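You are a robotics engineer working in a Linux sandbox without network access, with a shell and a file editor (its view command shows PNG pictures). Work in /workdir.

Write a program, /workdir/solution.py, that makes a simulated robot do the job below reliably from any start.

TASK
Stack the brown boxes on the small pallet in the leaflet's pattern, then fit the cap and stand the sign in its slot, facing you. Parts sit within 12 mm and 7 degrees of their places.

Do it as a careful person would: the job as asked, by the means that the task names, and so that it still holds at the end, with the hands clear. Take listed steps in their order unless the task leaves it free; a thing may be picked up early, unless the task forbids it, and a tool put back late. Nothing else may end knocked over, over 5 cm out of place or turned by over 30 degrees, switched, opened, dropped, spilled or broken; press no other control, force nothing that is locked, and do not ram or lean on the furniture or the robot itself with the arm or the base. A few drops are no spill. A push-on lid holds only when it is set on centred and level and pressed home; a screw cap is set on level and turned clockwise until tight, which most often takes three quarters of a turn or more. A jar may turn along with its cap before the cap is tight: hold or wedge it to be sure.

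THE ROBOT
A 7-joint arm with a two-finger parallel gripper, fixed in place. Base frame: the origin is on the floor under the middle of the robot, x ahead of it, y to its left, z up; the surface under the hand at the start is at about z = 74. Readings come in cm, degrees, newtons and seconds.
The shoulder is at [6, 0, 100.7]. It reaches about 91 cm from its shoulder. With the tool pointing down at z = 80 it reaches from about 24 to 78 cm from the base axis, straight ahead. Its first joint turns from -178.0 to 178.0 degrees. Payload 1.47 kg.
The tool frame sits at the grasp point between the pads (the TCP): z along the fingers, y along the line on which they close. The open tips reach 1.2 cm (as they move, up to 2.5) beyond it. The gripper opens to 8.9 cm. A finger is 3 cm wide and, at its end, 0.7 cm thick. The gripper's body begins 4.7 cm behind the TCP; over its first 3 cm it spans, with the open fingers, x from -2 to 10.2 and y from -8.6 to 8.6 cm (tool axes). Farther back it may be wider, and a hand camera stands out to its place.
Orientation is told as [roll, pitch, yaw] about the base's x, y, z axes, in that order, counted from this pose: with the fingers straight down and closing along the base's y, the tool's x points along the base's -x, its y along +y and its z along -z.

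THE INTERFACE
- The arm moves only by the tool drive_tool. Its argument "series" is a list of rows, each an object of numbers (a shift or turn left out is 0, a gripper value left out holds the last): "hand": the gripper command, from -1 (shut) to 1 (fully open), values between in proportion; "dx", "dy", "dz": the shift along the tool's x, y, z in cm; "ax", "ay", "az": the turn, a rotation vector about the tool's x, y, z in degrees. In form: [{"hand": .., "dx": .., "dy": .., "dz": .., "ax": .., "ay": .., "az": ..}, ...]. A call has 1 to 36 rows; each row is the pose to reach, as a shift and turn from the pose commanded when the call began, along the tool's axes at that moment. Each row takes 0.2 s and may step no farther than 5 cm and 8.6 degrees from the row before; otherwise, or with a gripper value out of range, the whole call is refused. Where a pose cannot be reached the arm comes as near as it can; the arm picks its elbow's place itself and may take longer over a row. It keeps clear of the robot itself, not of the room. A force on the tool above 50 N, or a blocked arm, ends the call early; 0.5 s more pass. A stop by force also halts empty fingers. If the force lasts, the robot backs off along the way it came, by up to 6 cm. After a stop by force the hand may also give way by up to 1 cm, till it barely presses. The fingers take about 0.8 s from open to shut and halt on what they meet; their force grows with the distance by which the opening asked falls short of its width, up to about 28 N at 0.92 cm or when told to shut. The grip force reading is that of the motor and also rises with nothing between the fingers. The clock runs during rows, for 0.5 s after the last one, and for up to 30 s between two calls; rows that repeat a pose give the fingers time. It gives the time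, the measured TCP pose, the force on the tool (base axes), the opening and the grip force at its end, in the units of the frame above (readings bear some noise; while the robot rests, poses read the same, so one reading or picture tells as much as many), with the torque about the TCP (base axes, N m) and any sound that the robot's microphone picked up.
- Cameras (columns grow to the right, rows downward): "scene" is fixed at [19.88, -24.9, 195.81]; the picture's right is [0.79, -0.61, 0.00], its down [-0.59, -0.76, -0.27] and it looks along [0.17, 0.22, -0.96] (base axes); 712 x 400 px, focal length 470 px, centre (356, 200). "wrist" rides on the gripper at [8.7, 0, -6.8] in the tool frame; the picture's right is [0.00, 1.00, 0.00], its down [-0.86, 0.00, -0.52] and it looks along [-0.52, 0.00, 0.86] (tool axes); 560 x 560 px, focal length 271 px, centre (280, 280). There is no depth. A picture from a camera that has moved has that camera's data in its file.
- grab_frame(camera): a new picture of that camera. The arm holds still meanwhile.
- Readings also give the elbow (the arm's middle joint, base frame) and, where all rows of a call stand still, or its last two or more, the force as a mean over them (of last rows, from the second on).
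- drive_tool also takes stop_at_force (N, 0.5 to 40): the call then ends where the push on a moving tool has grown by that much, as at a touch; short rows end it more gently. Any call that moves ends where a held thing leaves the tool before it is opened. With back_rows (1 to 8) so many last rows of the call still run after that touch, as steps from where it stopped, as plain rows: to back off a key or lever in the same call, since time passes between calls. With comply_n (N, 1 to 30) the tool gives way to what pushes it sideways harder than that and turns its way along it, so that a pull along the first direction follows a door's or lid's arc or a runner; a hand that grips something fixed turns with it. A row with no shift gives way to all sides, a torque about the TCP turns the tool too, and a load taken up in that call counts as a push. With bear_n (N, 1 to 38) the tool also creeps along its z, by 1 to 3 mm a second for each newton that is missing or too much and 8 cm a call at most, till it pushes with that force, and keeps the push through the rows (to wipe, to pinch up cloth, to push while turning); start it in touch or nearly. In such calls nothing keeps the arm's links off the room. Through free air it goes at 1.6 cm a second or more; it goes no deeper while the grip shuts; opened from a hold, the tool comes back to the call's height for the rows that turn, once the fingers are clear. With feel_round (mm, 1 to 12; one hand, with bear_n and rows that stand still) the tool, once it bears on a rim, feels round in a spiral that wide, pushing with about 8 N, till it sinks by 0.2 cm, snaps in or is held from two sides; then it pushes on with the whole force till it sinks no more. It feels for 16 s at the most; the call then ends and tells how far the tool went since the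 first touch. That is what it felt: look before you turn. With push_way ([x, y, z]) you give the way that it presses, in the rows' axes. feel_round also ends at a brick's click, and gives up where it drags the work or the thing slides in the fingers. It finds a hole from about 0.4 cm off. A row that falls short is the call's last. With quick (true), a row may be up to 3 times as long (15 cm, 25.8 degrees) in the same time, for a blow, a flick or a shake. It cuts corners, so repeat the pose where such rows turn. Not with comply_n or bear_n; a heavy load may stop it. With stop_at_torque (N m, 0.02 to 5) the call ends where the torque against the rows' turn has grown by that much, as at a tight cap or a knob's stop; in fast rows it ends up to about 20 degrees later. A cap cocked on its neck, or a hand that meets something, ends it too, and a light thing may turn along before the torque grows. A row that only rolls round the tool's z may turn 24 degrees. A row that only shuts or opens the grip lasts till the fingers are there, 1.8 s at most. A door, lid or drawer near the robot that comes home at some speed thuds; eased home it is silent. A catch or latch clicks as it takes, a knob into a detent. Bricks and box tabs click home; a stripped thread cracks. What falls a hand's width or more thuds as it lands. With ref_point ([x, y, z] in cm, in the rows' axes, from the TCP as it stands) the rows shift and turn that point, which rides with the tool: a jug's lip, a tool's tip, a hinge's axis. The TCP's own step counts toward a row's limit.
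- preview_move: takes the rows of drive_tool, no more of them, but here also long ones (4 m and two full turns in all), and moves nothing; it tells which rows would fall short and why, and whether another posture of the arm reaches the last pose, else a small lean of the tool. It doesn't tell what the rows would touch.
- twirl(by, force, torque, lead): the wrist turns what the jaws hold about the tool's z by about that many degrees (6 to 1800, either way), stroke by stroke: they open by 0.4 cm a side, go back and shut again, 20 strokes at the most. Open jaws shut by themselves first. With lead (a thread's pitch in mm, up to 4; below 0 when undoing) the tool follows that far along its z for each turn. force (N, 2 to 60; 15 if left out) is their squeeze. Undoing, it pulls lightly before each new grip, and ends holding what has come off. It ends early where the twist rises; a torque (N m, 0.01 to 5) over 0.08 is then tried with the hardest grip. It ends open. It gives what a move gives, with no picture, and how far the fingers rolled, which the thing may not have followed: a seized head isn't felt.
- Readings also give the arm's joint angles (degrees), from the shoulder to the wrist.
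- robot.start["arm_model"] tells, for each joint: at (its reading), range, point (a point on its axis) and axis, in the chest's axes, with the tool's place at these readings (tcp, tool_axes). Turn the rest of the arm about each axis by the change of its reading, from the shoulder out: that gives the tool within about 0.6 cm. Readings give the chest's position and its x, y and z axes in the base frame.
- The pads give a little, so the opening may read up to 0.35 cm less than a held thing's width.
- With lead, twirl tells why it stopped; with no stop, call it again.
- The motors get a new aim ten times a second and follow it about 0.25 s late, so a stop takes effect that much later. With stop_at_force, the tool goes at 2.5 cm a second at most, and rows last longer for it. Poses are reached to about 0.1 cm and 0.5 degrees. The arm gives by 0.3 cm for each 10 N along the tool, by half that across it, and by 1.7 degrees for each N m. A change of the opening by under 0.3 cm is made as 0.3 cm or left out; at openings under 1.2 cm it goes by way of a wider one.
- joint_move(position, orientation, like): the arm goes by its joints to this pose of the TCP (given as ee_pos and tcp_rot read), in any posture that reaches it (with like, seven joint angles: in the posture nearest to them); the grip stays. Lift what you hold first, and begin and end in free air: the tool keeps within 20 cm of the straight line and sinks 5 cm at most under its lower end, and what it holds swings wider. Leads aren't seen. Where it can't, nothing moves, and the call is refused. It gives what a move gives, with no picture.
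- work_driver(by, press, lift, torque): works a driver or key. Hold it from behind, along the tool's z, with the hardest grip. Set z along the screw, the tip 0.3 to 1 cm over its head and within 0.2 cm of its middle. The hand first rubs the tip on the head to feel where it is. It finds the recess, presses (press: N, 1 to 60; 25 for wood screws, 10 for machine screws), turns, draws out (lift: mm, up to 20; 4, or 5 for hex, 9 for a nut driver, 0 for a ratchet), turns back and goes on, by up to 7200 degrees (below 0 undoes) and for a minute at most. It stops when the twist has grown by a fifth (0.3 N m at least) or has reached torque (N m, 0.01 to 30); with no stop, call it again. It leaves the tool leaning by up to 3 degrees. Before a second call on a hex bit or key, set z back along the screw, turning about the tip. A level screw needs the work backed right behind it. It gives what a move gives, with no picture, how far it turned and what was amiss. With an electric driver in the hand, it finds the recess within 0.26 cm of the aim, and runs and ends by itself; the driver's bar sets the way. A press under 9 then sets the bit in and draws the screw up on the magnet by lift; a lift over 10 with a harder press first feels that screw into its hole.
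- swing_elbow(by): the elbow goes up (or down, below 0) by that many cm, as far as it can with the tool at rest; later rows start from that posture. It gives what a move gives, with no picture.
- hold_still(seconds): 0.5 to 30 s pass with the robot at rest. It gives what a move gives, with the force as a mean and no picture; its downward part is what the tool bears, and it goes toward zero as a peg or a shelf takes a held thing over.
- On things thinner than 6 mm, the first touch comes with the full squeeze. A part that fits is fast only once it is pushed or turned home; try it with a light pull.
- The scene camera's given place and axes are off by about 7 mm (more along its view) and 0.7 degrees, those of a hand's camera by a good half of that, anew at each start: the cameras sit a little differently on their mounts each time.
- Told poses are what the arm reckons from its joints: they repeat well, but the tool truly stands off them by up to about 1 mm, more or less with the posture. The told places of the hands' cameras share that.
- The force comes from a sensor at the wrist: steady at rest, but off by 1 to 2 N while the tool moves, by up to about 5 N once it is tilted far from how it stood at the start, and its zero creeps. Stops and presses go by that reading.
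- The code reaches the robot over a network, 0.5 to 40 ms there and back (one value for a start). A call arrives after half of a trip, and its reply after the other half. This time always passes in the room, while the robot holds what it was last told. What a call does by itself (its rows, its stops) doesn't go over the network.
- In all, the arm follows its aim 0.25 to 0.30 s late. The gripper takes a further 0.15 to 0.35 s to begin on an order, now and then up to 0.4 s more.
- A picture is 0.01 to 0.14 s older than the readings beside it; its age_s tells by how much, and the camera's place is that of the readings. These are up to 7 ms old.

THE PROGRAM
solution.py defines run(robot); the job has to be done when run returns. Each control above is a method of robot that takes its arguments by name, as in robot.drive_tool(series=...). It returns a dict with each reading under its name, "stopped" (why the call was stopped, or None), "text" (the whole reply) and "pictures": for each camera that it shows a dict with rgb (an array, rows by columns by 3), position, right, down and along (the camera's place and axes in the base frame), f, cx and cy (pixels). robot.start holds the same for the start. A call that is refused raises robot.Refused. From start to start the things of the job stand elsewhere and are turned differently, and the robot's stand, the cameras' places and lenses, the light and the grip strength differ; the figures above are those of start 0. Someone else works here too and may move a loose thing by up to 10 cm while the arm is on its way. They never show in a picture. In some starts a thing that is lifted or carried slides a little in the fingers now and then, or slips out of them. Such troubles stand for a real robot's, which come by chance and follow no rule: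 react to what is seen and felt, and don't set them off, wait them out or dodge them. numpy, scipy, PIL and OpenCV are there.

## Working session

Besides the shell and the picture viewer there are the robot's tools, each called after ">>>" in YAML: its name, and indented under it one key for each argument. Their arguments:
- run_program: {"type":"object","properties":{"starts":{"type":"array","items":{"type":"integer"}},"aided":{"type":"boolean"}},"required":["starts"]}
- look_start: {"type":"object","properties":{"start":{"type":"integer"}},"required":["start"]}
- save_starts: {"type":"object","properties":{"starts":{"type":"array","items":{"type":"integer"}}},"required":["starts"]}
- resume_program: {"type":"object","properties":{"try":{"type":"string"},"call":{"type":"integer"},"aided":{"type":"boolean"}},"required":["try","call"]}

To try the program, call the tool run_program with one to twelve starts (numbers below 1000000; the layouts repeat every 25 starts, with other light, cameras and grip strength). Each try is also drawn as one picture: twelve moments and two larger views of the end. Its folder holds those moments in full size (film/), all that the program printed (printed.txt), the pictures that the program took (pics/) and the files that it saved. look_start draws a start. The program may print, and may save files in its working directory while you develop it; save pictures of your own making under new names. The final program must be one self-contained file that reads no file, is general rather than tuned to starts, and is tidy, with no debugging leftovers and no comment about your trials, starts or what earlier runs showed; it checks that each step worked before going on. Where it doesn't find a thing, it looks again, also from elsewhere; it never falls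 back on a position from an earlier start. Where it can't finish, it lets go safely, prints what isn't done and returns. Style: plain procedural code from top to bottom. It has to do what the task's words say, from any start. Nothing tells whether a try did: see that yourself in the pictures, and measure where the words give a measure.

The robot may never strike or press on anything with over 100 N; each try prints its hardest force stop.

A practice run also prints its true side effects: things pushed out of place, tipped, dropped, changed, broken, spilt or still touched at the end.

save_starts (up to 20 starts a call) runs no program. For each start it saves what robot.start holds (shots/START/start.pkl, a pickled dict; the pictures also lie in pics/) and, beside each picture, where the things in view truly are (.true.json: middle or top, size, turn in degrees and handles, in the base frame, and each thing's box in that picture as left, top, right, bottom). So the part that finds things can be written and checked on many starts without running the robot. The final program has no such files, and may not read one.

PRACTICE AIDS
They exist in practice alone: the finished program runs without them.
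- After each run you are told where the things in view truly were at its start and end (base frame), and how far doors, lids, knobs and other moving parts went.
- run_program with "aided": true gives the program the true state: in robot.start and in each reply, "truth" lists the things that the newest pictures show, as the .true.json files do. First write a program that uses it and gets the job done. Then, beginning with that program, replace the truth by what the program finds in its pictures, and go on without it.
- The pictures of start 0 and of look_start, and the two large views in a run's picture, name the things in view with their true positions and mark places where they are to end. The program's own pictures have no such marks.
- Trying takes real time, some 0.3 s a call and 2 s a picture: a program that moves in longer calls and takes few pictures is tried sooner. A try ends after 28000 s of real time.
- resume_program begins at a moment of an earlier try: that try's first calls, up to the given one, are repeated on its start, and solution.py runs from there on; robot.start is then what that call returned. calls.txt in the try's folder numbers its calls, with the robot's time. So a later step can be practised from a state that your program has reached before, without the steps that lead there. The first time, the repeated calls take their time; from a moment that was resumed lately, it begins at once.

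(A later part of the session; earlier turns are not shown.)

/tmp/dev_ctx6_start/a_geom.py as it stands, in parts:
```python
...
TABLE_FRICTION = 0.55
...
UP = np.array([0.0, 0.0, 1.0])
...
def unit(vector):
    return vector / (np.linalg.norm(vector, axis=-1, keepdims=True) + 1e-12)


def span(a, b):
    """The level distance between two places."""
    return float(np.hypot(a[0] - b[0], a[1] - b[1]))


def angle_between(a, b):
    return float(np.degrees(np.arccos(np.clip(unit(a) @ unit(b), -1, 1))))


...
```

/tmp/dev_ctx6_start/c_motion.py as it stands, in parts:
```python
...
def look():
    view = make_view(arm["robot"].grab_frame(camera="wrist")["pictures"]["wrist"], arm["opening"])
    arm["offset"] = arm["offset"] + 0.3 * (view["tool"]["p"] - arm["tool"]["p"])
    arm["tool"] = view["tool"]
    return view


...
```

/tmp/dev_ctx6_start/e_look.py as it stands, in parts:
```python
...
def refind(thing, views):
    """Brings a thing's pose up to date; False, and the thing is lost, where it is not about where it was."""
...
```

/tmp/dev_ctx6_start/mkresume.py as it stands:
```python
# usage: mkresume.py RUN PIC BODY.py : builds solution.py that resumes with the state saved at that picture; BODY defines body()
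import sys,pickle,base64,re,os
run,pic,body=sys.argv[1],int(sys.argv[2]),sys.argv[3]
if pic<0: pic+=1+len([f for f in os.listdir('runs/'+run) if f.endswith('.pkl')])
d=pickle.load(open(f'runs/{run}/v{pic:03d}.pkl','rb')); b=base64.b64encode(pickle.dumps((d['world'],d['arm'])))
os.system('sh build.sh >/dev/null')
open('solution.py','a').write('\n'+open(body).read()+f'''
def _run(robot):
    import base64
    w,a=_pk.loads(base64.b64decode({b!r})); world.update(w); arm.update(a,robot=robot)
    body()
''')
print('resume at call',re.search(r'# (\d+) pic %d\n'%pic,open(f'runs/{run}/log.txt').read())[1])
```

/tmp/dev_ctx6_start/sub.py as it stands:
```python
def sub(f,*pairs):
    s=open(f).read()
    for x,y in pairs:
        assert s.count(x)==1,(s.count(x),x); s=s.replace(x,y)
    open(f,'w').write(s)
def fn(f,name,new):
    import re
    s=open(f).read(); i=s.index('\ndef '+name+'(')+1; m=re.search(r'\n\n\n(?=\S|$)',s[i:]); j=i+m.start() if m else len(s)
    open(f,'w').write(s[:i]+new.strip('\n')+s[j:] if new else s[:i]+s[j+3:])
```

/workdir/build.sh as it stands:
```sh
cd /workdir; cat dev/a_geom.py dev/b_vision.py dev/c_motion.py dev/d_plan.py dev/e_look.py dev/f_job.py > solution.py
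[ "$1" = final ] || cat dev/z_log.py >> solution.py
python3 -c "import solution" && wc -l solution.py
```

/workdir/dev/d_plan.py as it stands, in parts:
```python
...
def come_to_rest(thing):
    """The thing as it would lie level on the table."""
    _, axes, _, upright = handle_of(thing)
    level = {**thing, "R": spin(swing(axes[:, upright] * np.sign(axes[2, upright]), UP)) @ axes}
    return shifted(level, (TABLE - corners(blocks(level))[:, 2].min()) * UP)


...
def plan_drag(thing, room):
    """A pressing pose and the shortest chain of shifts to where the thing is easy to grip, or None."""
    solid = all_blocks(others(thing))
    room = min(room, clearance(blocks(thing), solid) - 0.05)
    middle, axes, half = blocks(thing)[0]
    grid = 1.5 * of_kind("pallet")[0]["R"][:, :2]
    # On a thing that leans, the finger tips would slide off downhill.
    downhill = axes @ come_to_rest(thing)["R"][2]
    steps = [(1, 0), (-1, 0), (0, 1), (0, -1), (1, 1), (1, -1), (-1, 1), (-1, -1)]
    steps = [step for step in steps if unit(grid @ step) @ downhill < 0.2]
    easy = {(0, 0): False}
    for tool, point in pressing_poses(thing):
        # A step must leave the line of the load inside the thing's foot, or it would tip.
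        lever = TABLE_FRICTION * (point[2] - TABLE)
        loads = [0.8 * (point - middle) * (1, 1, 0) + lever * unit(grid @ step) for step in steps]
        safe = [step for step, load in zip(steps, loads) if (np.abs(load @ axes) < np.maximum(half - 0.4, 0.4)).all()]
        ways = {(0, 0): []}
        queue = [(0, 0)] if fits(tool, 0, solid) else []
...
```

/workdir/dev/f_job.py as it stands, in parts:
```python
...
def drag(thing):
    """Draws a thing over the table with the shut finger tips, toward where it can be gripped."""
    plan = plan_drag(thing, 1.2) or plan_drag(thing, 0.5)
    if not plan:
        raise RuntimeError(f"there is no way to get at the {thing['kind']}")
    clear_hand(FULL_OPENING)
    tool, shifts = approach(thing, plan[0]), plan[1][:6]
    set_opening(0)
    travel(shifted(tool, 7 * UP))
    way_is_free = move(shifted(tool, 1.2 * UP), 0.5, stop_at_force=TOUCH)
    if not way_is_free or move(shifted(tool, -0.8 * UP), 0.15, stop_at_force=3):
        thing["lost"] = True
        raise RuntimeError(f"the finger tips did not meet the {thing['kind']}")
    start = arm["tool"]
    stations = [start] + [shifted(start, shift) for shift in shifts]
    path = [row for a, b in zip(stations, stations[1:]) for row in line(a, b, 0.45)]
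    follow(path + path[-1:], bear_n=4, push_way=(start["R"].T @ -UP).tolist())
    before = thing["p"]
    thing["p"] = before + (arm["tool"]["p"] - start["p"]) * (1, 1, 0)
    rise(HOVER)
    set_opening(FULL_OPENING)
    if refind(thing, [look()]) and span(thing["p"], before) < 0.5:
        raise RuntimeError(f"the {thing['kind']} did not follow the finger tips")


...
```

```bash
cd /workdir && cat lg.sh; cat runs/036_start510/printed.txt; grep -v '^#' runs/036_start510/log.txt | cut -c1-170 | head -90
```

```text
grep -v -E '^   #|^refind $|^check_grip $|^     ' runs/$1/log.txt | sed -e 's/up \[ *-\?0\. *-\?0\. *1\.\] //; s/s 0.00 e 0.00//; s/  */ /g'
['standing the sign']
calls 93 pics 28 cpu 32
   # 1 hold_ 0  t 736.0 [48.18, 44.95, 103.77] [-0.1, -12.0, 143.6] F [-0.3, -1.1, 0.4] w 8.87 [ 60  35 -31  60  28  92  70] el 122  
search sign14 [42.3 49.3 90. ] -45.0 up [0. 0. 1.] s 0.86 e 0.93
   # 2 drive 1  t 736.8 [48.18, 44.95, 103.77] [-0.1, -12.0, 143.6] F [-0.3, -0.9, 0.3] w 8.87 [ 60  35 -31  60  28  92  70] el 122  
   # 3 drive 6  t 738.6 [48.13, 45.14, 103.69] [-0.1, -12.0, 143.6] F [-0.3, -1.0, 0.4] w 8.87 [ 60  36 -30  60  29  92  70] el 122  
   # 4 pic 1
   # 5 drive 20  t 743.2 [39.2, 45.13, 104.19] [-0.1, 14.9, -126.6] F [-0.3, -0.2, 0.0] w 8.87 [ 76   5 -23 104   2  57  -2] el 130  
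   # 6 pic 2
   # 7 drive 10  t 745.8 [32.87, 36.53, 99.41] [-0.1, 40.0, -126.6] F [-0.2, -0.1, -0.5] w 8.87 [ 68 -26 -17 154 -24  11  18] el 129  
   # 8 pic 3
   # 9 drive 25  t 751.4 [36.62, 53.62, 103.83] [0.4, -12.3, -36.3] F [-0.9, 0.3, 0.1] w 8.87 [ 78  34 -22  61   0  88 -84] el 122  
   # 10 pic 4
search -> sign14 [42.87 55.5  74.22] 159.9 up [-0.    0.91 -0.42] s 0.88 e 0.92 ERR [-0.1   0.01  0.06] -0 tilt 115
drag sign14 [42.87 55.5  74.22] 159.9 up [-0.    0.91 -0.42] s 0.88 e 0.92
   # 11 drive 1  t 759.8 [36.62, 53.61, 103.83] [0.4, -12.3, -36.3] F [-1.0, 0.3, 0.1] w 8.87 [ 78  34 -22  61   0  88 -84] el 122  
   # 12 drive 31  t 766.6 [38.13, 56.64, 86.44] [0.3, 9.7, 166.6] F [-0.9, 0.1, 0.0] w 8.87 [ 92  48 -43  78  24  63  63] el 118  
   # 13 pic 5
   # 14 drive 28  t 772.8 [45.76, 51.77, 93.46] [0.1, 10.0, -53.9] F [-0.3, -0.7, 0.3] w 8.87 [ 58  37 -14  72  19  71 -85] el 121  
   # 15 pic 6
refind 
refind -> True sign14 [42.87 55.49 74.22] 160.0 up [-0.    0.91 -0.42] s 0.96 e 0.94 moved [-0.01 -0.01  0.  ] miss 0.02 ERR [-0.1  -0.    0.06] 0 tilt 115
   # 16 drive 1  t 774.8 [45.75, 51.77, 93.48] [0.1, 10.0, -53.9] F [-0.3, -0.7, 0.3] w 0.0 [ 58  37 -14  72  19  71 -85] el 121  
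   # 17 drive 31  t 781.5 [39.21, 53.0, 85.01] [0.3, 58.1, -158.7] F [-0.9, 1.6, -0.5] w 0.0 [127  61 -65 124  12  -6  60] el 113  
   # 18 drive 13 {'stop_at_force': 4.0} t 784.7 [39.21, 53.18, 79.3] [0.3, 58.1, -158.7] F [-0.9, 1.7, -0.5] w 0.0 [124  69 -60 121  15 -10  64] el 109  
   # 19 drive 15 {'stop_at_force': 3} t 786.8 [39.1, 53.1, 78.47] [-0.6, 58.1, -159.8] F [-0.8, 1.9, 0.1] w 0.0 [124  70 -60 120  16 -10  64] el 108 stopped in row 8: the
   # 20 drive 9 {'bear_n': 4} t 789.2 [36.95, 55.23, 77.84] [-0.6, 58.2, -159.9] F [-0.4, 0.9, 3.2] w 0.0 [126  73 -60 117  18  -5  66] el 107  
   # 21 drive 4  t 790.6 [37.05, 55.21, 87.66] [-0.5, 58.0, -159.7] F [-0.6, 1.9, -0.4] w 0.0 [131  60 -68 121  14   0  59] el 114  
   # 22 drive 1  t 792.1 [37.06, 55.21, 87.65] [-0.5, 57.9, -159.7] F [-0.6, 1.6, -0.6] w 8.87 [131  60 -68 121  14   0  59] el 114  
   # 23 pic 7
refind 
refind -> False sign14 [40.72 57.62 74.22] 160.0 up [-0.    0.91 -0.42] s 0.96 e 0.94 moved [0. 0. 0.] miss 0.00 ERR [-2.25  2.03  0.06] -1 tilt 114
   # 24 drive 3  t 793.6 [37.05, 55.2, 93.72] [-0.5, 57.9, -159.7] F [-0.6, 1.2, -0.5] w 8.87 [135  55 -75 121  12   6  55] el 116  
   # 25 drive 1  t 794.4 [37.04, 55.22, 93.67] [-0.5, 58.0, -159.7] F [-0.9, 1.6, -0.7] w 8.87 [135  55 -75 121  12   6  55] el 116  
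untwist 
   # 26 drive 3  t 795.6 [37.08, 55.25, 100.71] [-0.5, 57.9, -159.7] F [-0.7, 1.7, -0.6] w 8.87 [139  48 -82 118   6  12  53] el 120  
   # 27 joint 0  t 798.2 [29.43, 41.88, 111.74] [0.1, 10.1, -119.1] F [-0.2, -0.2, -0.3] w 8.87 [ 59  -8   1 103   0  74   0] el 130  
search sign14 [40.72 57.62 74.22] 160.0 up [-0.    0.91 -0.42] s 0.96 e 0.94
   # 28 drive 1  t 799.0 [29.48, 41.89, 111.71] [0.1, 10.0, -119.2] F [-0.3, -0.2, 0.0] w 8.87 [ 59  -7   1 103   0  74   0] el 130  
   # 29 drive 21  t 804.0 [45.37, 51.84, 103.74] [0.0, -12.1, 148.8] F [-0.3, -1.0, 0.7] w 8.87 [50 47 -5 37 16 98 80] el 117  
   # 30 pic 8
   # 31 drive 20  t 808.6 [38.04, 53.16, 104.15] [0.0, 14.9, -121.2] F [-0.3, -0.2, -0.1] w 8.87 [54 16  6 88 -2 60  1] el 127  
   # 32 pic 9
   # 33 drive 10  t 811.2 [32.55, 44.0, 99.44] [-0.2, 40.3, -121.2] F [-0.1, -0.2, -0.3] w 8.87 [ 56 -12   3 144   3   8  -2] el 130  
   # 34 pic 10
   # 35 drive 25  t 816.8 [33.56, 59.13, 103.73] [-0.1, -12.3, -31.2] F [-0.9, 0.5, 0.1] w 8.87 [ 66  49  10  34 -20 100 -79] el 116  
   # 36 pic 11
search -> sign14 [42.82 55.64 74.17] 161.1 up [ 0.    0.91 -0.41] s 0.86 e 0.94 ERR [-0.09  0.01 -0.04] 0 tilt 114
drag sign14 [42.82 55.64 74.17] 161.1 up [ 0.    0.91 -0.41] s 0.86 e 0.94
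   # 37 drive 1  t 824.9 [33.55, 59.12, 103.72] [-0.1, -12.3, -31.2] F [-0.9, 0.5, 0.0] w 8.87 [ 66  49  10  34 -20 100 -79] el 116  
   # 38 drive 32  t 831.9 [38.15, 56.84, 86.38] [0.0, 9.8, 166.6] F [-0.7, 0.3, 0.1] w 8.87 [ 73  41 -14  78  -1  60  77] el 120  
   # 39 pic 12
   # 40 drive 28  t 838.1 [45.7, 51.87, 93.44] [0.3, 9.8, -53.3] F [-0.4, -0.6, 0.3] w 8.87 [ 39  37  15  72   0  69 -76] el 121  
   # 41 pic 13
refind 
refind -> True sign14 [42.81 55.63 74.17] 161.0 up [ 0.    0.91 -0.41] s 0.98 e 0.98 moved [-0.01 -0.01  0.  ] miss 0.02 ERR [-0.1   0.   -0.04] 0 tilt 114
   # 42 drive 1  t 840.0 [45.7, 51.87, 93.45] [0.3, 9.8, -53.3] F [-0.4, -0.7, 0.3] w 0.0 [ 39  37  15  72   0  69 -76] el 121  
   # 43 drive 30  t 846.6 [39.39, 53.26, 85.13] [-0.2, 51.7, -159.4] F [-0.9, 1.5, -0.5] w 0.0 [ 92  30 -33 113 -83  20 123] el 124  
   # 44 drive 13 {'stop_at_force': 4.0} t 849.8 [39.41, 53.24, 79.36] [0.0, 52.2, -159.3] F [-0.6, 1.5, -0.5] w 0.0 [ 92  39 -33 110 -91  18 136] el 121  
   # 45 drive 15 {'stop_at_force': 3} t 852.1 [39.42, 53.32, 78.51] [0.0, 52.2, -159.3] F [-0.7, 1.6, -0.2] w 0.0 [ 92  41 -33 109 -92  18 138] el 120 stopped in row 9: t
   # 46 drive 13 {'bear_n': 4} t 855.2 [36.1, 56.44, 77.49] [0.0, 52.2, -159.3] F [-1.0, 0.8, 2.2] w 0.0 [ 94  43 -29 106 -84  22 134] el 119  
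   # 47 drive 4  t 856.6 [36.16, 56.45, 87.43] [0.1, 51.9, -159.2] F [-0.9, 1.5, -0.5] w 0.0 [ 92  29 -27 110 -74  27 116] el 124  
   # 48 drive 1  t 858.4 [36.16, 56.47, 87.46] [0.0, 51.9, -159.2] F [-0.9, 1.4, -0.6] w 8.87 [ 92  29 -27 110 -74  27 116] el 124  
   # 49 pic 14
refind 
refind -> False sign14 [39.49 58.75 74.17] 161.0 up [ 0.    0.91 -0.41] s 0.98 e 0.98 moved [0. 0. 0.] miss 0.00 ERR [-3.32  3.02 -0.04] -1 tilt 114
search sign14 [39.49 58.75 74.17] 161.0 up [ 0.    0.91 -0.41] s 0.98 e 0.98
   # 50 drive 1  t 859.3 [36.16, 56.47, 87.46] [0.0, 51.9, -159.2] F [-0.9, 1.5, -0.6] w 8.87 [ 92  29 -27 110 -74  27 116] el 124  
   # 51 drive 25  t 864.9 [44.04, 52.84, 103.76] [-0.1, -11.8, 150.5] F [-0.3, -0.8, 0.5] w 8.87 [ 54  47 -12  37  21  99  78] el 117  
   # 52 pic 15
   # 53 drive 20  t 869.5 [36.87, 54.2, 104.19] [0.0, 15.1, -119.9] F [-0.2, -0.2, -0.1] w 8.87 [62 17 -2 88  1 60  0] el 127  
   # 54 pic 16
   # 55 drive 10  t 872.1 [31.61, 45.05, 99.5] [0.0, 39.8, -119.6] F [0.1, -0.1, -0.4] w 8.87 [ 61 -11  -1 143   0   9   0] el 130  
   # 56 pic 17
   # 57 drive 25  t 877.7 [32.19, 59.62, 103.77] [0.4, -12.1, -29.8] F [-0.9, 0.4, 0.1] w 8.87 [ 70  46   3  39 -14  97 -80] el 117  
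   # 58 pic 18
search -> sign14 [42.72 55.73 74.18] -17.8 up [-0.   -0.91 -0.41] s 0.83 e 0.89 ERR [-0.01 -0.04 -0.06] 0 tilt 114
drag sign14 [42.72 55.73 74.18] -17.8 up [-0.   -0.91 -0.41] s 0.83 e 0.89
   # 59 drive 1  t 885.8 [32.19, 59.62, 103.78] [0.4, -12.1, -29.8] F [-0.9, 0.4, 0.0] w 8.87 [ 70  46   3  39 -14  97 -80] el 117  
   # 60 drive 32  t 892.8 [38.02, 56.9, 86.34] [0.0, 9.9, 166.5] F [-0.7, 0.2, -0.1] w 8.87 [ 78  42 -20  78   4  60  74] el 119  
   # 61 pic 19
   # 62 drive 28  t 899.0 [45.68, 51.95, 93.51] [-0.1, 9.9, -53.2] F [-0.3, -0.5, 0.3] w 8.87 [ 44  37   7  71   6  70 -78] el 121  
   # 63 pic 20
refind 
refind -> True sign14 [42.73 55.73 74.18] -17.8 up [-0.   -0.91 -0.41] s 0.99 e 1.00 moved [0. 0. 0.] miss 0.01 ERR [-0.01 -0.04 -0.06] 0 tilt 114
   # 64 drive 1  t 901.2 [45.68, 51.95, 93.51] [-0.1, 9.9, -53.3] F [-0.2, -0.6, 0.2] w 0.0 [ 44  37   7  71   5  70 -78] el 121  
   # 65 drive 30  t 907.8 [39.36, 53.32, 85.08] [-0.2, 52.0, -159.2] F [-0.9, 1.4, -0.5] w 0.0 [108  38 -52 114 -71  10 119] el 122  
   # 66 drive 13 {'stop_at_force': 4.0} t 910.9 [39.32, 53.25, 79.33] [-0.2, 52.0, -159.1] F [-0.9, 1.6, -0.7] w 0.0 [109  51 -55 111 -74   2 132] el 117  
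   # 67 drive 15 {'stop_at_force': 3} t 913.2 [39.29, 53.37, 78.5] [-0.2, 52.0, -159.1] F [-0.9, 1.9, -0.3] w 0.0 [109  52 -56 110 -74   2 133] el 116 stopped in row 9: t
   # 68 drive 13 {'bear_n': 4} t 916.4 [36.2, 56.5, 77.53] [-0.2, 52.1, -159.2] F [0.0, 1.1, 2.8] w 0.0 [108  51 -48 108 -68   9 127] el 116  
   # 69 drive 4  t 917.7 [36.17, 56.55, 87.38] [-0.2, 51.9, -159.1] F [-0.7, 1.6, -0.7] w 0.0 [107  34 -45 112 -63  18 111] el 123  
   # 70 drive 1  t 919.5 [36.16, 56.56, 87.36] [-0.2, 51.9, -159.1] F [-0.7, 1.5, -0.7] w 8.87 [107  34 -45 112 -63  18 111] el 123  
```

View /workdir/runs/036_start510/film.png

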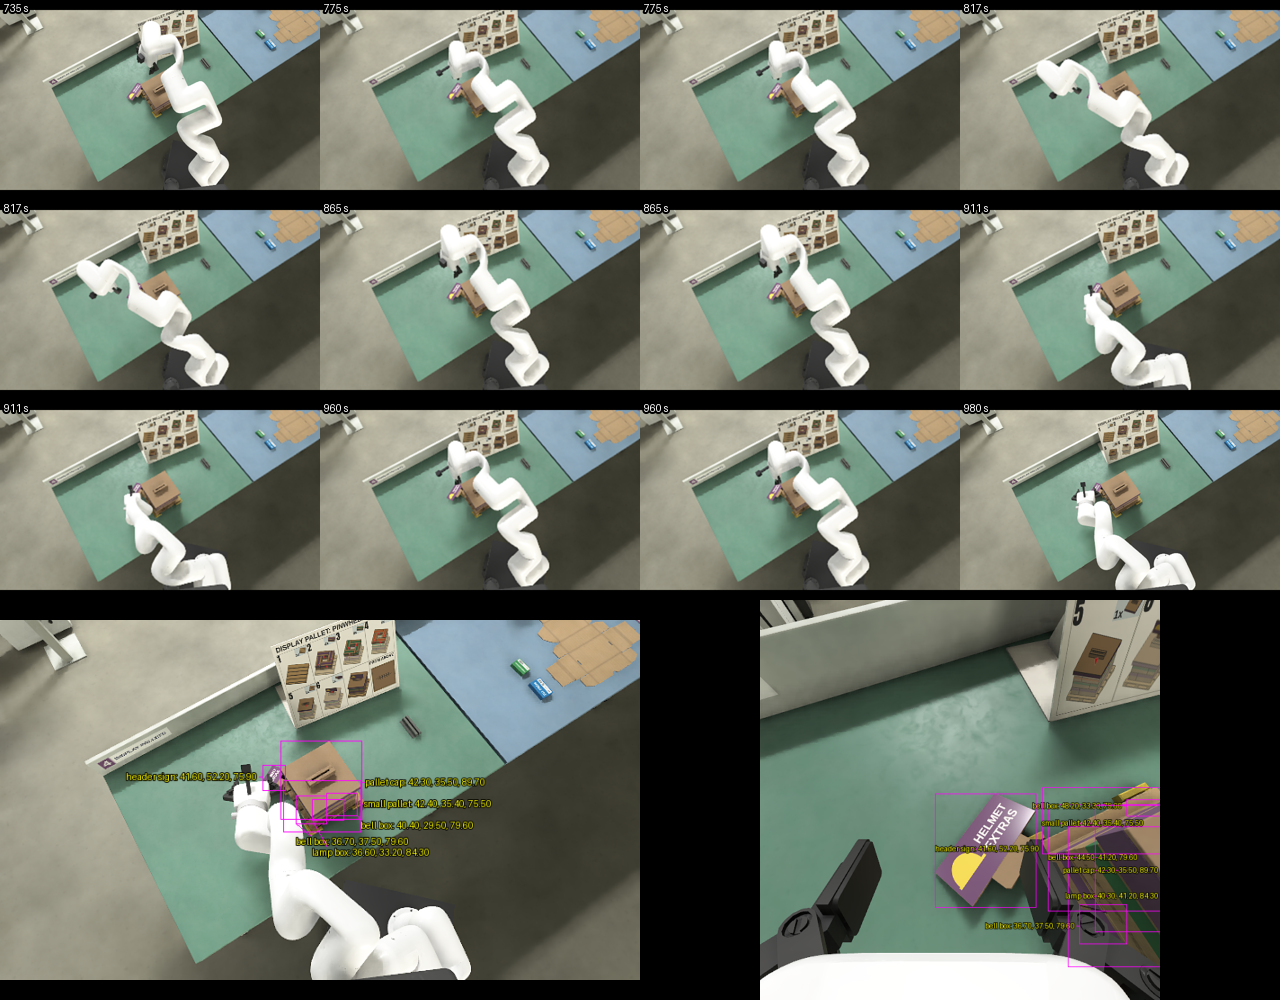

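```bash
cd /workdir && python3 - <<'E'
import sys; sys.path.insert(0,'dev')
from sub import *
sub('dev/f_job.py',('''    if refind(thing, [look()]) and span(thing["p"], before) < 0.5:
''','''    if not refind(thing, [look()]) or span(thing["p"], before) < 0.5:
'''))
sub('dev/d_plan.py',('''    # On a thing that leans, the finger tips would slide off downhill.
    downhill = axes @ come_to_rest(thing)["R"][2]
''','''    # On a thing that leans, the finger tips slide unless they draw it more or less uphill.
    normal = axes @ come_to_rest(thing)["R"][2]
'''),('''if unit(grid @ step) @ downhill < 0.2]''','''if angle_between(UP - TABLE_FRICTION * unit(grid @ step), normal) < 34]'''))
E
python3 dev/mkresume.py 033_start510 -1 body2.py
```

```text
resume at call 341
```

>>> resume_program:
  try: "032_start510"
  call: 357
  aided: true

```text
start 510: the program ran to its end; ended at 751 s after 10 calls; force stops 0; side effects: none; picture: runs/037_start510/film.png
truly, at the start (base frame, cm): bell box middle [30.2, 23.0, 76.6], turned -53.0 degrees; bell box middle [19.3, 61.5, 76.6], turned 38.0 degrees; bell box middle [50.4, 7.6, 76.6], turned 45.0 degrees; bell box middle [31.5, 68.3, 76.6], turned 102.0 degrees; lamp box middle [18.4, 42.2, 76.1], turned 109.0 degrees; lamp box middle [7.0, 54.9, 76.1], turned 31.0 degrees; lamp box middle [40.6, 10.6, 76.1], turned 80.0 degrees; lamp box middle [63.5, -2.9, 76.1], turned -54.0 degrees; pad box middle [-4.4, 62.0, 75.6], turned 101.0 degrees; pad box middle [34.3, 48.8, 75.6], turned 61.0 degrees; pad box middle [15.8, 72.5, 75.6], turned 9.0 degrees; pad box middle [86.0, 6.1, 75.6], turned -155.0 degrees; pallet cap middle [65.8, 23.6, 76.3], turned -41.0 degrees; header sign middle [73.9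, 9.6, 78.5], turned 45.0 degrees; small pallet middle [42.4, 35.4, 75.5], turned -45.0 degrees
truly, at the end (base frame, cm): bell box middle [44.5, 41.2, 79.6], turned 135.0 degrees; bell box middle [36.7, 37.5, 79.6], turned 45.0 degrees; lamp box middle [36.6, 33.2, 84.3], turned 135.0 degrees; lamp box middle [40.3, 41.2, 84.3], turned 45.0 degrees; pad box middle [44.5, 41.3, 88.0], turned 135.0 degrees; pallet cap middle [42.3, 35.5, 89.7], turned 135.0 degrees; header sign middle [41.7, 52.0, 75.9], turned -20.0 degrees; small pallet middle [42.4, 35.4, 75.5], turned -45.0 degrees
T there is no way to get at the sign
T there is no way to get at the sign
T there is no way to get at the sign
T there is no way to get at the sign
T there is no way to get at the sign
T there is no way to get at the sign
T there is no way to get at the sign
T there is no way to get at the sign
['standing the sign']
calls 10 pics 4 cpu 13
```

```bash
cd /workdir && python3 dev/tp.py | grep -c FAIL; cat dev/texp.py | head -40; timeout 500 python3 dev/texp.py 033_start501:1 033_start510:1
```

```text
0
exec(open('dev/tl.py').read())
cv2.setNumThreads(1)
for a in sys.argv[1:]:
    r,gain=a.split(':'); gain=np.array([float(g) for g in gain.split(',')])
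    vs=[];TT=[]
    for n in range(1,11):
        d=pickle.load(open(f'runs/{r}/v{n:03d}.pkl','rb')); TT+=d['truth'] or []
        d['pic']['rgb']=(np.asarray(d['pic']['rgb'])*gain).clip(0,255).astype(np.uint8); vs.append(make_view(d['pic'],d['w']))
    T=TT; t0=time.time()
    world.clear(); world.update(mount=dict(TOLD_MOUNT),things=[])
    views,close=vs[:7],vs[7:]
    balance_colours(views); calibrate(find_all(views,0.35),views,(1.2,.8,.4)); remember(find_all(views,0.35))
    calibrate(world["things"], views + close, (1.8,1.8,1.2,0.8, 0.4, 0.2))
    things = find_all(views, 0.55)
    sign = find_sign(views, *ALL_OVER, things) or find_sign(views+close, *ALL_OVER, things)
    lf=find_leaflet(views,things[0])
    print(a,len(things),' '.join(t['kind'][0]+'%.2f'%t['score'] for t in things),'sign',sign and round(sign['score'],2),'leaf',lf and round(lf['score'],2),err(things[0]),round(time.time()-t0),flush=True)
033_start501:1 14 p0.77 c0.84 b0.92 b0.89 b0.89 b0.85 l0.90 l0.87 l0.85 l0.85 p0.91 p0.88 p0.87 p0.85 sign 0.92 leaf 0.85 [0.07 0.11 0.   0.07] 37
033_start510:1 14 p0.99 c0.88 b0.97 b0.95 b0.95 b0.94 l0.94 l0.93 l0.91 l0.90 p0.97 p0.95 p0.93 p0.92 sign 0.94 leaf 0.84 [-0.04 -0.05  0.    0.07] 35
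```

```bash
cd /workdir && sh build.sh final && awk 'length>120{print FILENAME": "FNR": "length}' solution.py; python3 -m pyflakes solution.py 2>&1 | head; python3 - <<'E'
import re
s=open('solution.py').read()
for n in re.findall(r'^def (\w+)',s,re.M)+re.findall(r'^([A-Z_]+) =',s,re.M):
    if len(re.findall(r'\b'+n+r'\b',s))<2: print('unused',n)
E
grep -n -i -E 'truth|open\(|pickle|debug|start [0-9]|trial' solution.py
```

```text
1647 solution.py
python3.13: No module named pyflakes
unused run
```

```bash
cd /workdir && cp solution.py /tmp/sol_038.py && rm -rf /tmp/dev_good6 && cp -r dev /tmp/dev_good6 && md5sum solution.py
```

```text
0012d94c5ed7edc2723279ba6de8e305  solution.py
```

>>> run_program:
  starts: [601,603,604,607,608,609,612,615,617,618,620,621]

```text
start 601: the program ran to its end; ended at 641 s after 327 calls; force stops 0; side effects: none; picture: runs/038_start601/film.png
truly, at the start (base frame, cm): bell box middle [39.9, 19.1, 76.6], turned 154.0 degrees; bell box middle [32.7, 63.6, 76.6], turned 82.0 degrees; bell box middle [62.1, 0.4, 76.6], turned -135.0 degrees; bell box middle [2.0, 61.1, 76.6], turned 23.0 degrees; lamp box middle [26.9, 31.3, 76.1], turned -27.0 degrees; lamp box middle [13.7, 53.8, 76.1], turned -16.0 degrees; lamp box middle [51.4, 10.6, 76.1], turned 49.0 degrees; lamp box middle [73.9, -15.0, 76.1], turned 51.0 degrees; pad box middle [34.8, 42.4, 75.6], turned 28.0 degrees; pad box middle [59.7, 57.4, 75.6], turned 169.0 degrees; pad box middle [19.3, 68.2, 75.6], turned -166.0 degrees; pad box middle [92.8, 7.5, 75.6], turned 101.0 degrees; pallet cap middle [72.1, 21.6, 76.3], turned -138.0 degrees; header sign middle [81.0, 9.6, 78.5], turned 45.0 degrees; small pallet middle [49.5,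 35.4, 75.5], turned -45.0 degrees
truly, at the end (base frame, cm): bell box middle [47.3, 29.5, 79.6], turned 135.0 degrees; bell box middle [43.7, 37.5, 79.6], turned -135.0 degrees; lamp box middle [43.8, 33.2, 84.3], turned -45.0 degrees; pallet cap middle [49.4, 35.2, 89.7], turned 135.0 degrees; header sign middle [49.3, 35.1, 94.0], turned -45.0 degrees; small pallet middle [49.5, 35.4, 75.5], turned -45.0 degrees
Done.

start 603: the program ran to its end; ended at 617 s after 315 calls; force stops 0; side effects: none; picture: runs/038_start603/film.png
truly, at the start (base frame, cm): bell box middle [37.4, 4.9, 76.6], turned -12.0 degrees; bell box middle [62.2, 24.9, 76.6], turned 7.0 degrees; bell box middle [32.3, -6.5, 76.6], turned -75.0 degrees; bell box middle [43.7, 37.1, 76.6], turned 119.0 degrees; lamp box middle [53.0, 7.3, 76.1], turned 20.0 degrees; lamp box middle [36.3, 25.0, 76.1], turned 7.0 degrees; lamp box middle [34.3, -36.5, 76.1], turned -30.0 degrees; lamp box middle [36.4, -60.3, 76.1], turned -40.0 degrees; pad box middle [38.1, 15.1, 75.6], turned -33.0 degrees; pad box middle [57.3, 16.4, 75.6], turned -4.0 degrees; pad box middle [63.9, 39.8, 75.6], turned 123.0 degrees; pad box middle [59.9, -60.2, 75.6], turned -156.0 degrees; pallet cap middle [53.8, -33.0, 76.3], turned -95.0 degrees; header sign middle [54.0, -50.5, 78.5], turned 0.0 degrees; small pallet middle [50.0, -10.0, 75.5], turned -90.0 degrees; leaflet middle [80.4, -27.8, 87.3], turned -95.0 degrees
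truly, at the end (base frame, cm): bell box middle [47.5, -4.4, 79.6], turned 0.0 degrees; bell box middle [44.5, -12.6, 79.6], turned -90.0 degrees; lamp box middle [44.5, -7.4, 84.3], turned -90.0 degrees; pallet cap middle [50.1, -10.0, 89.7], turned -90.0 degrees; header sign middle [50.1, -10.0, 94.0], turned -90.0 degrees; small pallet middle [50.0, -10.0, 75.5], turned -90.0 degrees
Done.

start 604: the program ran to its end; ended at 693 s after 364 calls; force stops 0; side effects: none; picture: runs/038_start604/film.png
truly, at the start (base frame, cm): bell box middle [30.7, -13.5, 76.6], turned -5.0 degrees; bell box middle [40.2, 6.4, 76.6], turned 16.0 degrees; bell box middle [39.9, 34.3, 76.6], turned 146.0 degrees; lamp box middle [69.1, 32.2, 76.1], turned 116.0 degrees; lamp box middle [46.7, 23.9, 76.1], turned -179.0 degrees; lamp box middle [35.2, -27.5, 76.1], turned 20.0 degrees; lamp box middle [61.9, -57.8, 76.1], turned -130.0 degrees; pad box middle [40.5, 15.0, 75.6], turned 0.0 degrees; pad box middle [32.3, -5.2, 75.6], turned 167.0 degrees; pad box middle [58.4, 31.3, 75.6], turned 109.0 degrees; pad box middle [38.1, -50.7, 75.6], turned 155.0 degrees; pallet cap middle [52.1, -35.7, 76.3], turned -90.0 degrees; header sign middle [54.0, -50.5, 78.5], turned 0.0 degrees; small pallet middle [50.0, -10.0, 75.5], turned -90.0 degrees
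truly, at the end (base frame, cm): bell box middle [44.5, -12.7, 79.6], turned -90.0 degrees; bell box middle [47.4, -4.4, 79.6], turned 0.0 degrees; bell box middle [55.6, -7.5, 79.6], turned -90.0 degrees; lamp box middle [44.4, -7.4, 84.3], turned 90.0 degrees; pallet cap middle [50.1, -10.0, 89.7], turned -90.0 degrees; header sign middle [50.1, -10.0, 94.0], turned -90.0 degrees; small pallet middle [50.0, -10.0, 75.5], turned -90.0 degrees
Trouble: the cap slipped out of the fingers
Done.

start 607: the program ran to its end; ended at 665 s after 339 calls; force stops 0; side effects: none; picture: runs/038_start607/film.png
truly, at the start (base frame, cm): bell box middle [23.0, 43.8, 76.6], turned -66.0 degrees; bell box middle [46.0, 69.2, 76.6], turned -37.0 degrees; bell box middle [47.8, 16.7, 76.6], turned 23.0 degrees; bell box middle [8.0, 69.3, 76.6], turned 143.0 degrees; lamp box middle [34.3, 52.0, 76.1], turned -154.0 degrees; lamp box middle [3.4, 58.6, 76.1], turned -163.0 degrees; lamp box middle [31.6, 27.7, 76.1], turned 116.0 degrees; lamp box middle [69.6, -2.7, 76.1], turned 116.0 degrees; pad box middle [26.7, 62.2, 75.6], turned -131.0 degrees; pad box middle [12.6, 49.2, 75.6], turned 48.0 degrees; pad box middle [26.0, 77.9, 75.6], turned -26.0 degrees; pad box middle [58.0, -3.4, 75.6], turned 138.0 degrees; pallet cap middle [66.6, 26.4, 76.3], turned -153.0 degrees; header sign middle [77.4, 13.1, 78.5], turned 45.0 degrees; small pallet middle [45.9, 38.9, 75.5], turned -45.0 degrees
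truly, at the end (base frame, cm): bell box middle [43.9, 33.0, 79.6], turned 135.0 degrees; bell box middle [40.2, 41.1, 79.6], turned 45.0 degrees; pallet cap middle [46.0, 38.7, 89.7], turned 135.0 degrees; header sign middle [46.0, 38.7, 94.0], turned -45.0 degrees; small pallet middle [45.9, 38.9, 75.5], turned -45.0 degrees
Done.

start 608: the program ran to its end; ended at 615 s after 319 calls; force stops 0; side effects: none; picture: runs/038_start608/film.png
truly, at the start (base frame, cm): bell box middle [42.0, 10.4, 76.6], turned 85.0 degrees; bell box middle [57.6, 41.4, 76.6], turned -102.0 degrees; bell box middle [43.4, -8.1, 76.6], turned -47.0 degrees; bell box middle [42.7, 47.2, 76.6], turned 40.0 degrees; lamp box middle [76.7, 33.6, 76.1], turned 101.0 degrees; lamp box middle [45.8, 32.5, 76.1], turned -22.0 degrees; lamp box middle [43.9, -26.4, 76.1], turned -155.0 degrees; lamp box middle [66.1, -55.9, 76.1], turned 5.0 degrees; pad box middle [46.3, 23.3, 75.6], turned 8.0 degrees; pad box middle [54.5, 11.4, 75.6], turned -176.0 degrees; pad box middle [67.1, 21.0, 75.6], turned -71.0 degrees; pad box middle [44.3, -45.8, 75.6], turned -41.0 degrees; pallet cap middle [61.8, -30.4, 76.3], turned -85.0 degrees; header sign middle [64.0, -45.5, 78.5], turned 0.0 degrees; small pallet middle [60.0, -5.0, 75.5], turned -90.0 degrees
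truly, at the end (base frame, cm): bell box middle [54.4, -7.7, 79.6], turned -90.0 degrees; bell box middle [57.6, 0.6, 79.6], turned 0.0 degrees; bell box middle [65.6, -2.5, 79.6], turned -90.0 degrees; lamp box middle [54.4, -2.5, 84.3], turned -90.0 degrees; lamp box middle [62.6, 0.6, 84.3], turned 0.0 degrees; pallet cap middle [60.1, -5.0, 89.7], turned -90.0 degrees; header sign middle [60.1, -5.0, 94.0], turned -90.0 degrees; small pallet middle [60.0, -5.0, 75.5], turned -90.0 degrees
Done.

start 609: the program ran to its end; ended at 642 s after 333 calls; force stops 0; side effects: none; picture: runs/038_start609/film.png
truly, at the start (base frame, cm): bell box middle [37.3, 12.2, 76.6], turned -90.0 degrees; bell box middle [71.0, 42.5, 76.6], turned 143.0 degrees; bell box middle [44.8, -25.0, 76.6], turned 30.0 degrees; bell box middle [38.4, 56.2, 76.6], turned -48.0 degrees; lamp box middle [41.9, 41.6, 76.1], turned -44.0 degrees; lamp box middle [61.2, 59.6, 76.1], turned 35.0 degrees; lamp box middle [36.3, -8.1, 76.1], turned 51.0 degrees; lamp box middle [57.8, -46.9, 76.1], turned 2.0 degrees; pad box middle [42.6, 29.5, 75.6], turned -155.0 degrees; pad box middle [67.7, 29.9, 75.6], turned -23.0 degrees; pad box middle [56.8, 45.2, 75.6], turned -24.0 degrees; pad box middle [42.8, -45.1, 75.6], turned 78.0 degrees; pallet cap middle [62.1, -15.7, 76.3], turned 5.0 degrees; header sign middle [59.0, -35.5, 78.5], turned 0.0 degrees; small pallet middle [55.0, 5.0, 75.5], turned -90.0 degrees
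truly, at the end (base frame, cm): bell box middle [52.5, 10.6, 79.6], turned -180.0 degrees; bell box middle [49.3, 2.4, 79.6], turned 90.0 degrees; lamp box middle [49.5, 7.6, 84.3], turned 90.0 degrees; pallet cap middle [55.1, 5.1, 89.7], turned 90.0 degrees; header sign middle [55.1, 5.1, 94.0], turned -90.0 degrees; small pallet middle [55.0, 5.0, 75.5], turned -90.0 degrees
Done.

start 612: the program ran to its end; ended at 695 s after 337 calls; force stops 0; side effects: none; picture: runs/038_start612/film.png
truly, at the start (base frame, cm): bell box middle [35.1, 17.6, 76.6], turned -70.0 degrees; bell box middle [31.5, 50.4, 76.6], turned 57.0 degrees; bell box middle [58.2, -4.0, 76.6], turned 22.0 degrees; bell box middle [17.1, 42.8, 76.6], turned 67.0 degrees; lamp box middle [45.2, 39.1, 76.1], turned 16.0 degrees; lamp box middle [24.1, 59.9, 76.1], turned 118.0 degrees; lamp box middle [44.9, 5.5, 76.1], turned 140.0 degrees; lamp box middle [80.4, -12.9, 76.1], turned -146.0 degrees; pad box middle [24.2, 29.7, 75.6], turned 102.0 degrees; pad box middle [57.3, 50.0, 75.6], turned -119.0 degrees; pad box middle [13.9, 54.2, 75.6], turned -138.0 degrees; pad box middle [67.7, -12.1, 75.6], turned 49.0 degrees; pallet cap middle [73.7, 11.5, 76.3], turned -50.0 degrees; header sign middle [84.5, -1.0, 78.5], turned 45.0 degrees
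truly, at the end (base frame, cm): bell box middle [51.0, 19.0, 79.6], turned 135.0 degrees; bell box middle [58.9, 22.7, 79.6], turned 45.0 degrees; bell box middle [55.2, 30.6, 79.6], turned -45.0 degrees; bell box middle [47.3, 27.0, 79.6], turned 45.0 degrees; lamp box middle [55.3, 19.0, 84.3], turned 45.0 degrees; lamp box middle [47.3, 22.6, 84.3], turned 135.0 degrees; pallet cap middle [53.1, 24.9, 89.7], turned -45.0 degrees; header sign middle [53.1, 24.9, 94.0], turned 135.0 degrees; small pallet middle [53.0, 24.8, 75.5], turned -45.0 degrees; leaflet middle [94.0, 30.9, 87.3], turned -51.0 degrees
Trouble: the sign slipped out of the fingers
Trouble: the sign slipped out of the fingers
Done.

start 615: the program ran to its end; ended at 653 s after 328 calls; force stops 0; side effects: none; picture: runs/038_start615/film.png
truly, at the start (base frame, cm): bell box middle [32.2, 8.2, 76.6], turned 63.0 degrees; bell box middle [53.9, 35.3, 76.6], turned -23.0 degrees; bell box middle [33.3, -5.9, 76.6], turned -95.0 degrees; bell box middle [40.4, 50.0, 76.6], turned -96.0 degrees; lamp box middle [52.6, 18.0, 76.1], turned -14.0 degrees; lamp box middle [37.2, 32.2, 76.1], turned -177.0 degrees; lamp box middle [35.0, -18.9, 76.1], turned -171.0 degrees; lamp box middle [68.5, -45.4, 76.1], turned -135.0 degrees; pad box middle [37.2, 22.2, 75.6], turned 177.0 degrees; pad box middle [52.5, 26.3, 75.6], turned 3.0 degrees; pad box middle [71.8, 47.8, 75.6], turned -131.0 degrees; pad box middle [34.9, -47.7, 75.6], turned 34.0 degrees; pallet cap middle [55.2, -21.4, 76.3], turned -90.0 degrees; header sign middle [54.0, -40.5, 78.5], turned 0.0 degrees; small pallet middle [50.0, 0.0, 75.5], turned -90.0 degrees; leaflet middle [78.7, -14.5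, 87.3], turned -83.0 degrees
truly, at the end (base frame, cm): bell box middle [44.5, -2.6, 79.6], turned -90.0 degrees; bell box middle [47.5, 5.6, 79.6], turned 0.0 degrees; lamp box middle [44.5, 2.5, 84.3], turned 90.0 degrees; pallet cap middle [50.2, -0.1, 89.7], turned 90.0 degrees; header sign middle [50.3, -0.1, 94.0], turned -90.0 degrees; small pallet middle [50.0, 0.0, 75.5], turned -90.0 degrees
Trouble: the bell is not where it was
Done.

start 617: the program ran to its end; ended at 571 s after 301 calls; force stops 0; side effects: none; picture: runs/038_start617/film.png
truly, at the start (base frame, cm): bell box middle [23.9, 41.8, 76.6], turned 51.0 degrees; bell box middle [23.3, 75.3, 76.6], turned 64.0 degrees; bell box middle [52.1, 14.3, 76.6], turned -114.0 degrees; bell box middle [-0.4, 60.9, 76.6], turned 140.0 degrees; lamp box middle [30.1, 30.6, 76.1], turned 158.0 degrees; lamp box middle [9.8, 51.0, 76.1], turned 51.0 degrees; lamp box middle [40.1, 19.5, 76.1], turned 106.0 degrees; lamp box middle [74.4, -1.7, 76.1], turned 80.0 degrees; pad box middle [17.1, 46.5, 75.6], turned 43.0 degrees; pad box middle [28.6, 67.9, 75.6], turned -140.0 degrees; pad box middle [14.3, 81.2, 75.6], turned -158.0 degrees; pad box middle [62.3, 3.8, 75.6], turned 55.0 degrees; pallet cap middle [67.4, 24.2, 76.3], turned -49.0 degrees; header sign middle [77.4, 13.1, 78.5], turned 45.0 degrees; small pallet middle [46.0, 38.9, 75.5], turned -45.0 degrees
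truly, at the end (base frame, cm): bell box middle [43.8, 33.1, 79.6], turned -45.0 degrees; bell box middle [51.7, 36.8, 79.6], turned 45.0 degrees; bell box middle [40.2, 41.1, 79.6], turned -135.0 degrees; lamp box middle [40.2, 36.7, 84.3], turned 135.0 degrees; pallet cap middle [45.9, 39.0, 89.7], turned 135.0 degrees; header sign middle [45.9, 38.9, 94.0], turned -45.0 degrees; small pallet middle [46.0, 38.9, 75.5], turned -45.0 degrees
Done.

start 618: the program ran to its end; ended at 646 s after 330 calls; force stops 0; side effects: none; picture: runs/038_start618/film.png
truly, at the start (base frame, cm): bell box middle [40.1, 64.4, 76.6], turned 158.0 degrees; bell box middle [23.7, 60.9, 76.6], turned 29.0 degrees; bell box middle [73.5, -10.0, 76.6], turned 61.0 degrees; bell box middle [2.7, 58.6, 76.6], turned -88.0 degrees; lamp box middle [48.6, 56.6, 76.1], turned 32.0 degrees; lamp box middle [10.5, 50.6, 76.1], turned 45.0 degrees; lamp box middle [54.2, 11.7, 76.1], turned -75.0 degrees; lamp box middle [85.3, 0.4, 76.1], turned 9.0 degrees; pad box middle [27.7, 40.2, 75.6], turned -179.0 degrees; pad box middle [33.4, 53.0, 75.6], turned 48.0 degrees; pad box middle [13.7, 68.1, 75.6], turned 67.0 degrees; pad box middle [64.0, 0.9, 75.6], turned -60.0 degrees; pallet cap middle [69.1, 19.6, 76.3], turned -51.0 degrees; header sign middle [81.0, 9.6, 78.5], turned 45.0 degrees; small pallet middle [49.5, 35.4, 75.5], turned -45.0 degrees
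truly, at the end (base frame, cm): bell box middle [47.4, 29.6, 79.6], turned 135.0 degrees; bell box middle [43.8, 37.6, 79.6], turned -135.0 degrees; pallet cap middle [49.6, 35.3, 89.7], turned -45.0 degrees; header sign middle [49.6, 35.4, 94.0], turned -45.0 degrees; small pallet middle [49.5, 35.4, 75.5], turned -45.0 degrees
Trouble: the bell is not where it was
Done.

start 620: the program ran to its end; ended at 558 s after 289 calls; force stops 0; side effects: none; picture: runs/038_start620/film.png
truly, at the start (base frame, cm): bell box middle [25.9, 33.7, 76.6], turned -81.0 degrees; bell box middle [23.1, 81.8, 76.6], turned -89.0 degrees; bell box middle [57.0, 11.2, 76.6], turned -22.0 degrees; bell box middle [4.3, 61.1, 76.6], turned -119.0 degrees; lamp box middle [40.2, 49.7, 76.1], turned 50.0 degrees; lamp box middle [12.8, 50.8, 76.1], turned -53.0 degrees; lamp box middle [44.2, 16.8, 76.1], turned -152.0 degrees; lamp box middle [74.2, -9.9, 76.1], turned 9.0 degrees; pad box middle [23.3, 46.8, 75.6], turned 45.0 degrees; pad box middle [42.4, 63.5, 75.6], turned 37.0 degrees; pad box middle [19.8, 60.6, 75.6], turned -176.0 degrees; pad box middle [65.4, -1.3, 75.6], turned -164.0 degrees; pallet cap middle [70.8, 19.5, 76.3], turned -47.0 degrees; header sign middle [81.0, 9.6, 78.5], turned 45.0 degrees; small pallet middle [49.5, 35.4, 75.5], turned -45.0 degrees
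truly, at the end (base frame, cm): bell box middle [47.4, 29.7, 79.6], turned 135.0 degrees; bell box middle [55.3, 33.4, 79.6], turned -135.0 degrees; bell box middle [43.8, 37.6, 79.6], turned 45.0 degrees; lamp box middle [55.3, 37.5, 84.3], turned -45.0 degrees; lamp box middle [51.7, 29.8, 84.3], turned -135.0 degrees; lamp box middle [43.8, 33.2, 84.3], turned 136.0 degrees; pad box middle [55.4, 33.4, 88.0], turned 45.0 degrees; pallet cap middle [49.7, 35.5, 89.7], turned -45.0 degrees; header sign middle [49.6, 35.5, 94.0], turned -44.0 degrees; small pallet middle [49.5, 35.4, 75.5], turned -45.0 degrees
Done.

start 621: the program ran to its end; ended at 555 s after 289 calls; force stops 0; side effects: none; picture: runs/038_start621/film.png
truly, at the start (base frame, cm): bell box middle [56.3, 17.7, 76.6], turned -12.0 degrees; bell box middle [64.9, 39.5, 76.6], turned 5.0 degrees; bell box middle [44.6, -21.3, 76.6], turned 158.0 degrees; bell box middle [43.8, 46.9, 76.6], turned 114.0 degrees; lamp box middle [81.5, 8.7, 76.1], turned -120.0 degrees; lamp box middle [48.4, 34.9, 76.1], turned -9.0 degrees; lamp box middle [69.5, -14.0, 76.1], turned 5.0 degrees; lamp box middle [47.6, -53.7, 76.1], turned 13.0 degrees; pad box middle [44.5, 26.2, 75.6], turned 3.0 degrees; pad box middle [62.9, 29.3, 75.6], turned 26.0 degrees; pad box middle [57.4, 51.7, 75.6], turned 1.0 degrees; pad box middle [45.7, -32.1, 75.6], turned -170.0 degrees; pallet cap middle [66.7, -28.1, 76.3], turned -85.0 degrees; header sign middle [64.0, -40.5, 78.5], turned 0.0 degrees; small pallet middle [60.0, 0.0, 75.5], turned -90.0 degrees
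truly, at the end (base frame, cm): bell box middle [57.5, 5.6, 79.6], turned 0.0 degrees; bell box middle [54.5, -2.5, 79.6], turned -90.0 degrees; pallet cap middle [60.1, 0.0, 89.7], turned 90.0 degrees; header sign middle [60.0, 0.1, 94.0], turned -90.0 degrees; small pallet middle [60.0, 0.0, 75.5], turned -90.0 degrees
Done.
```

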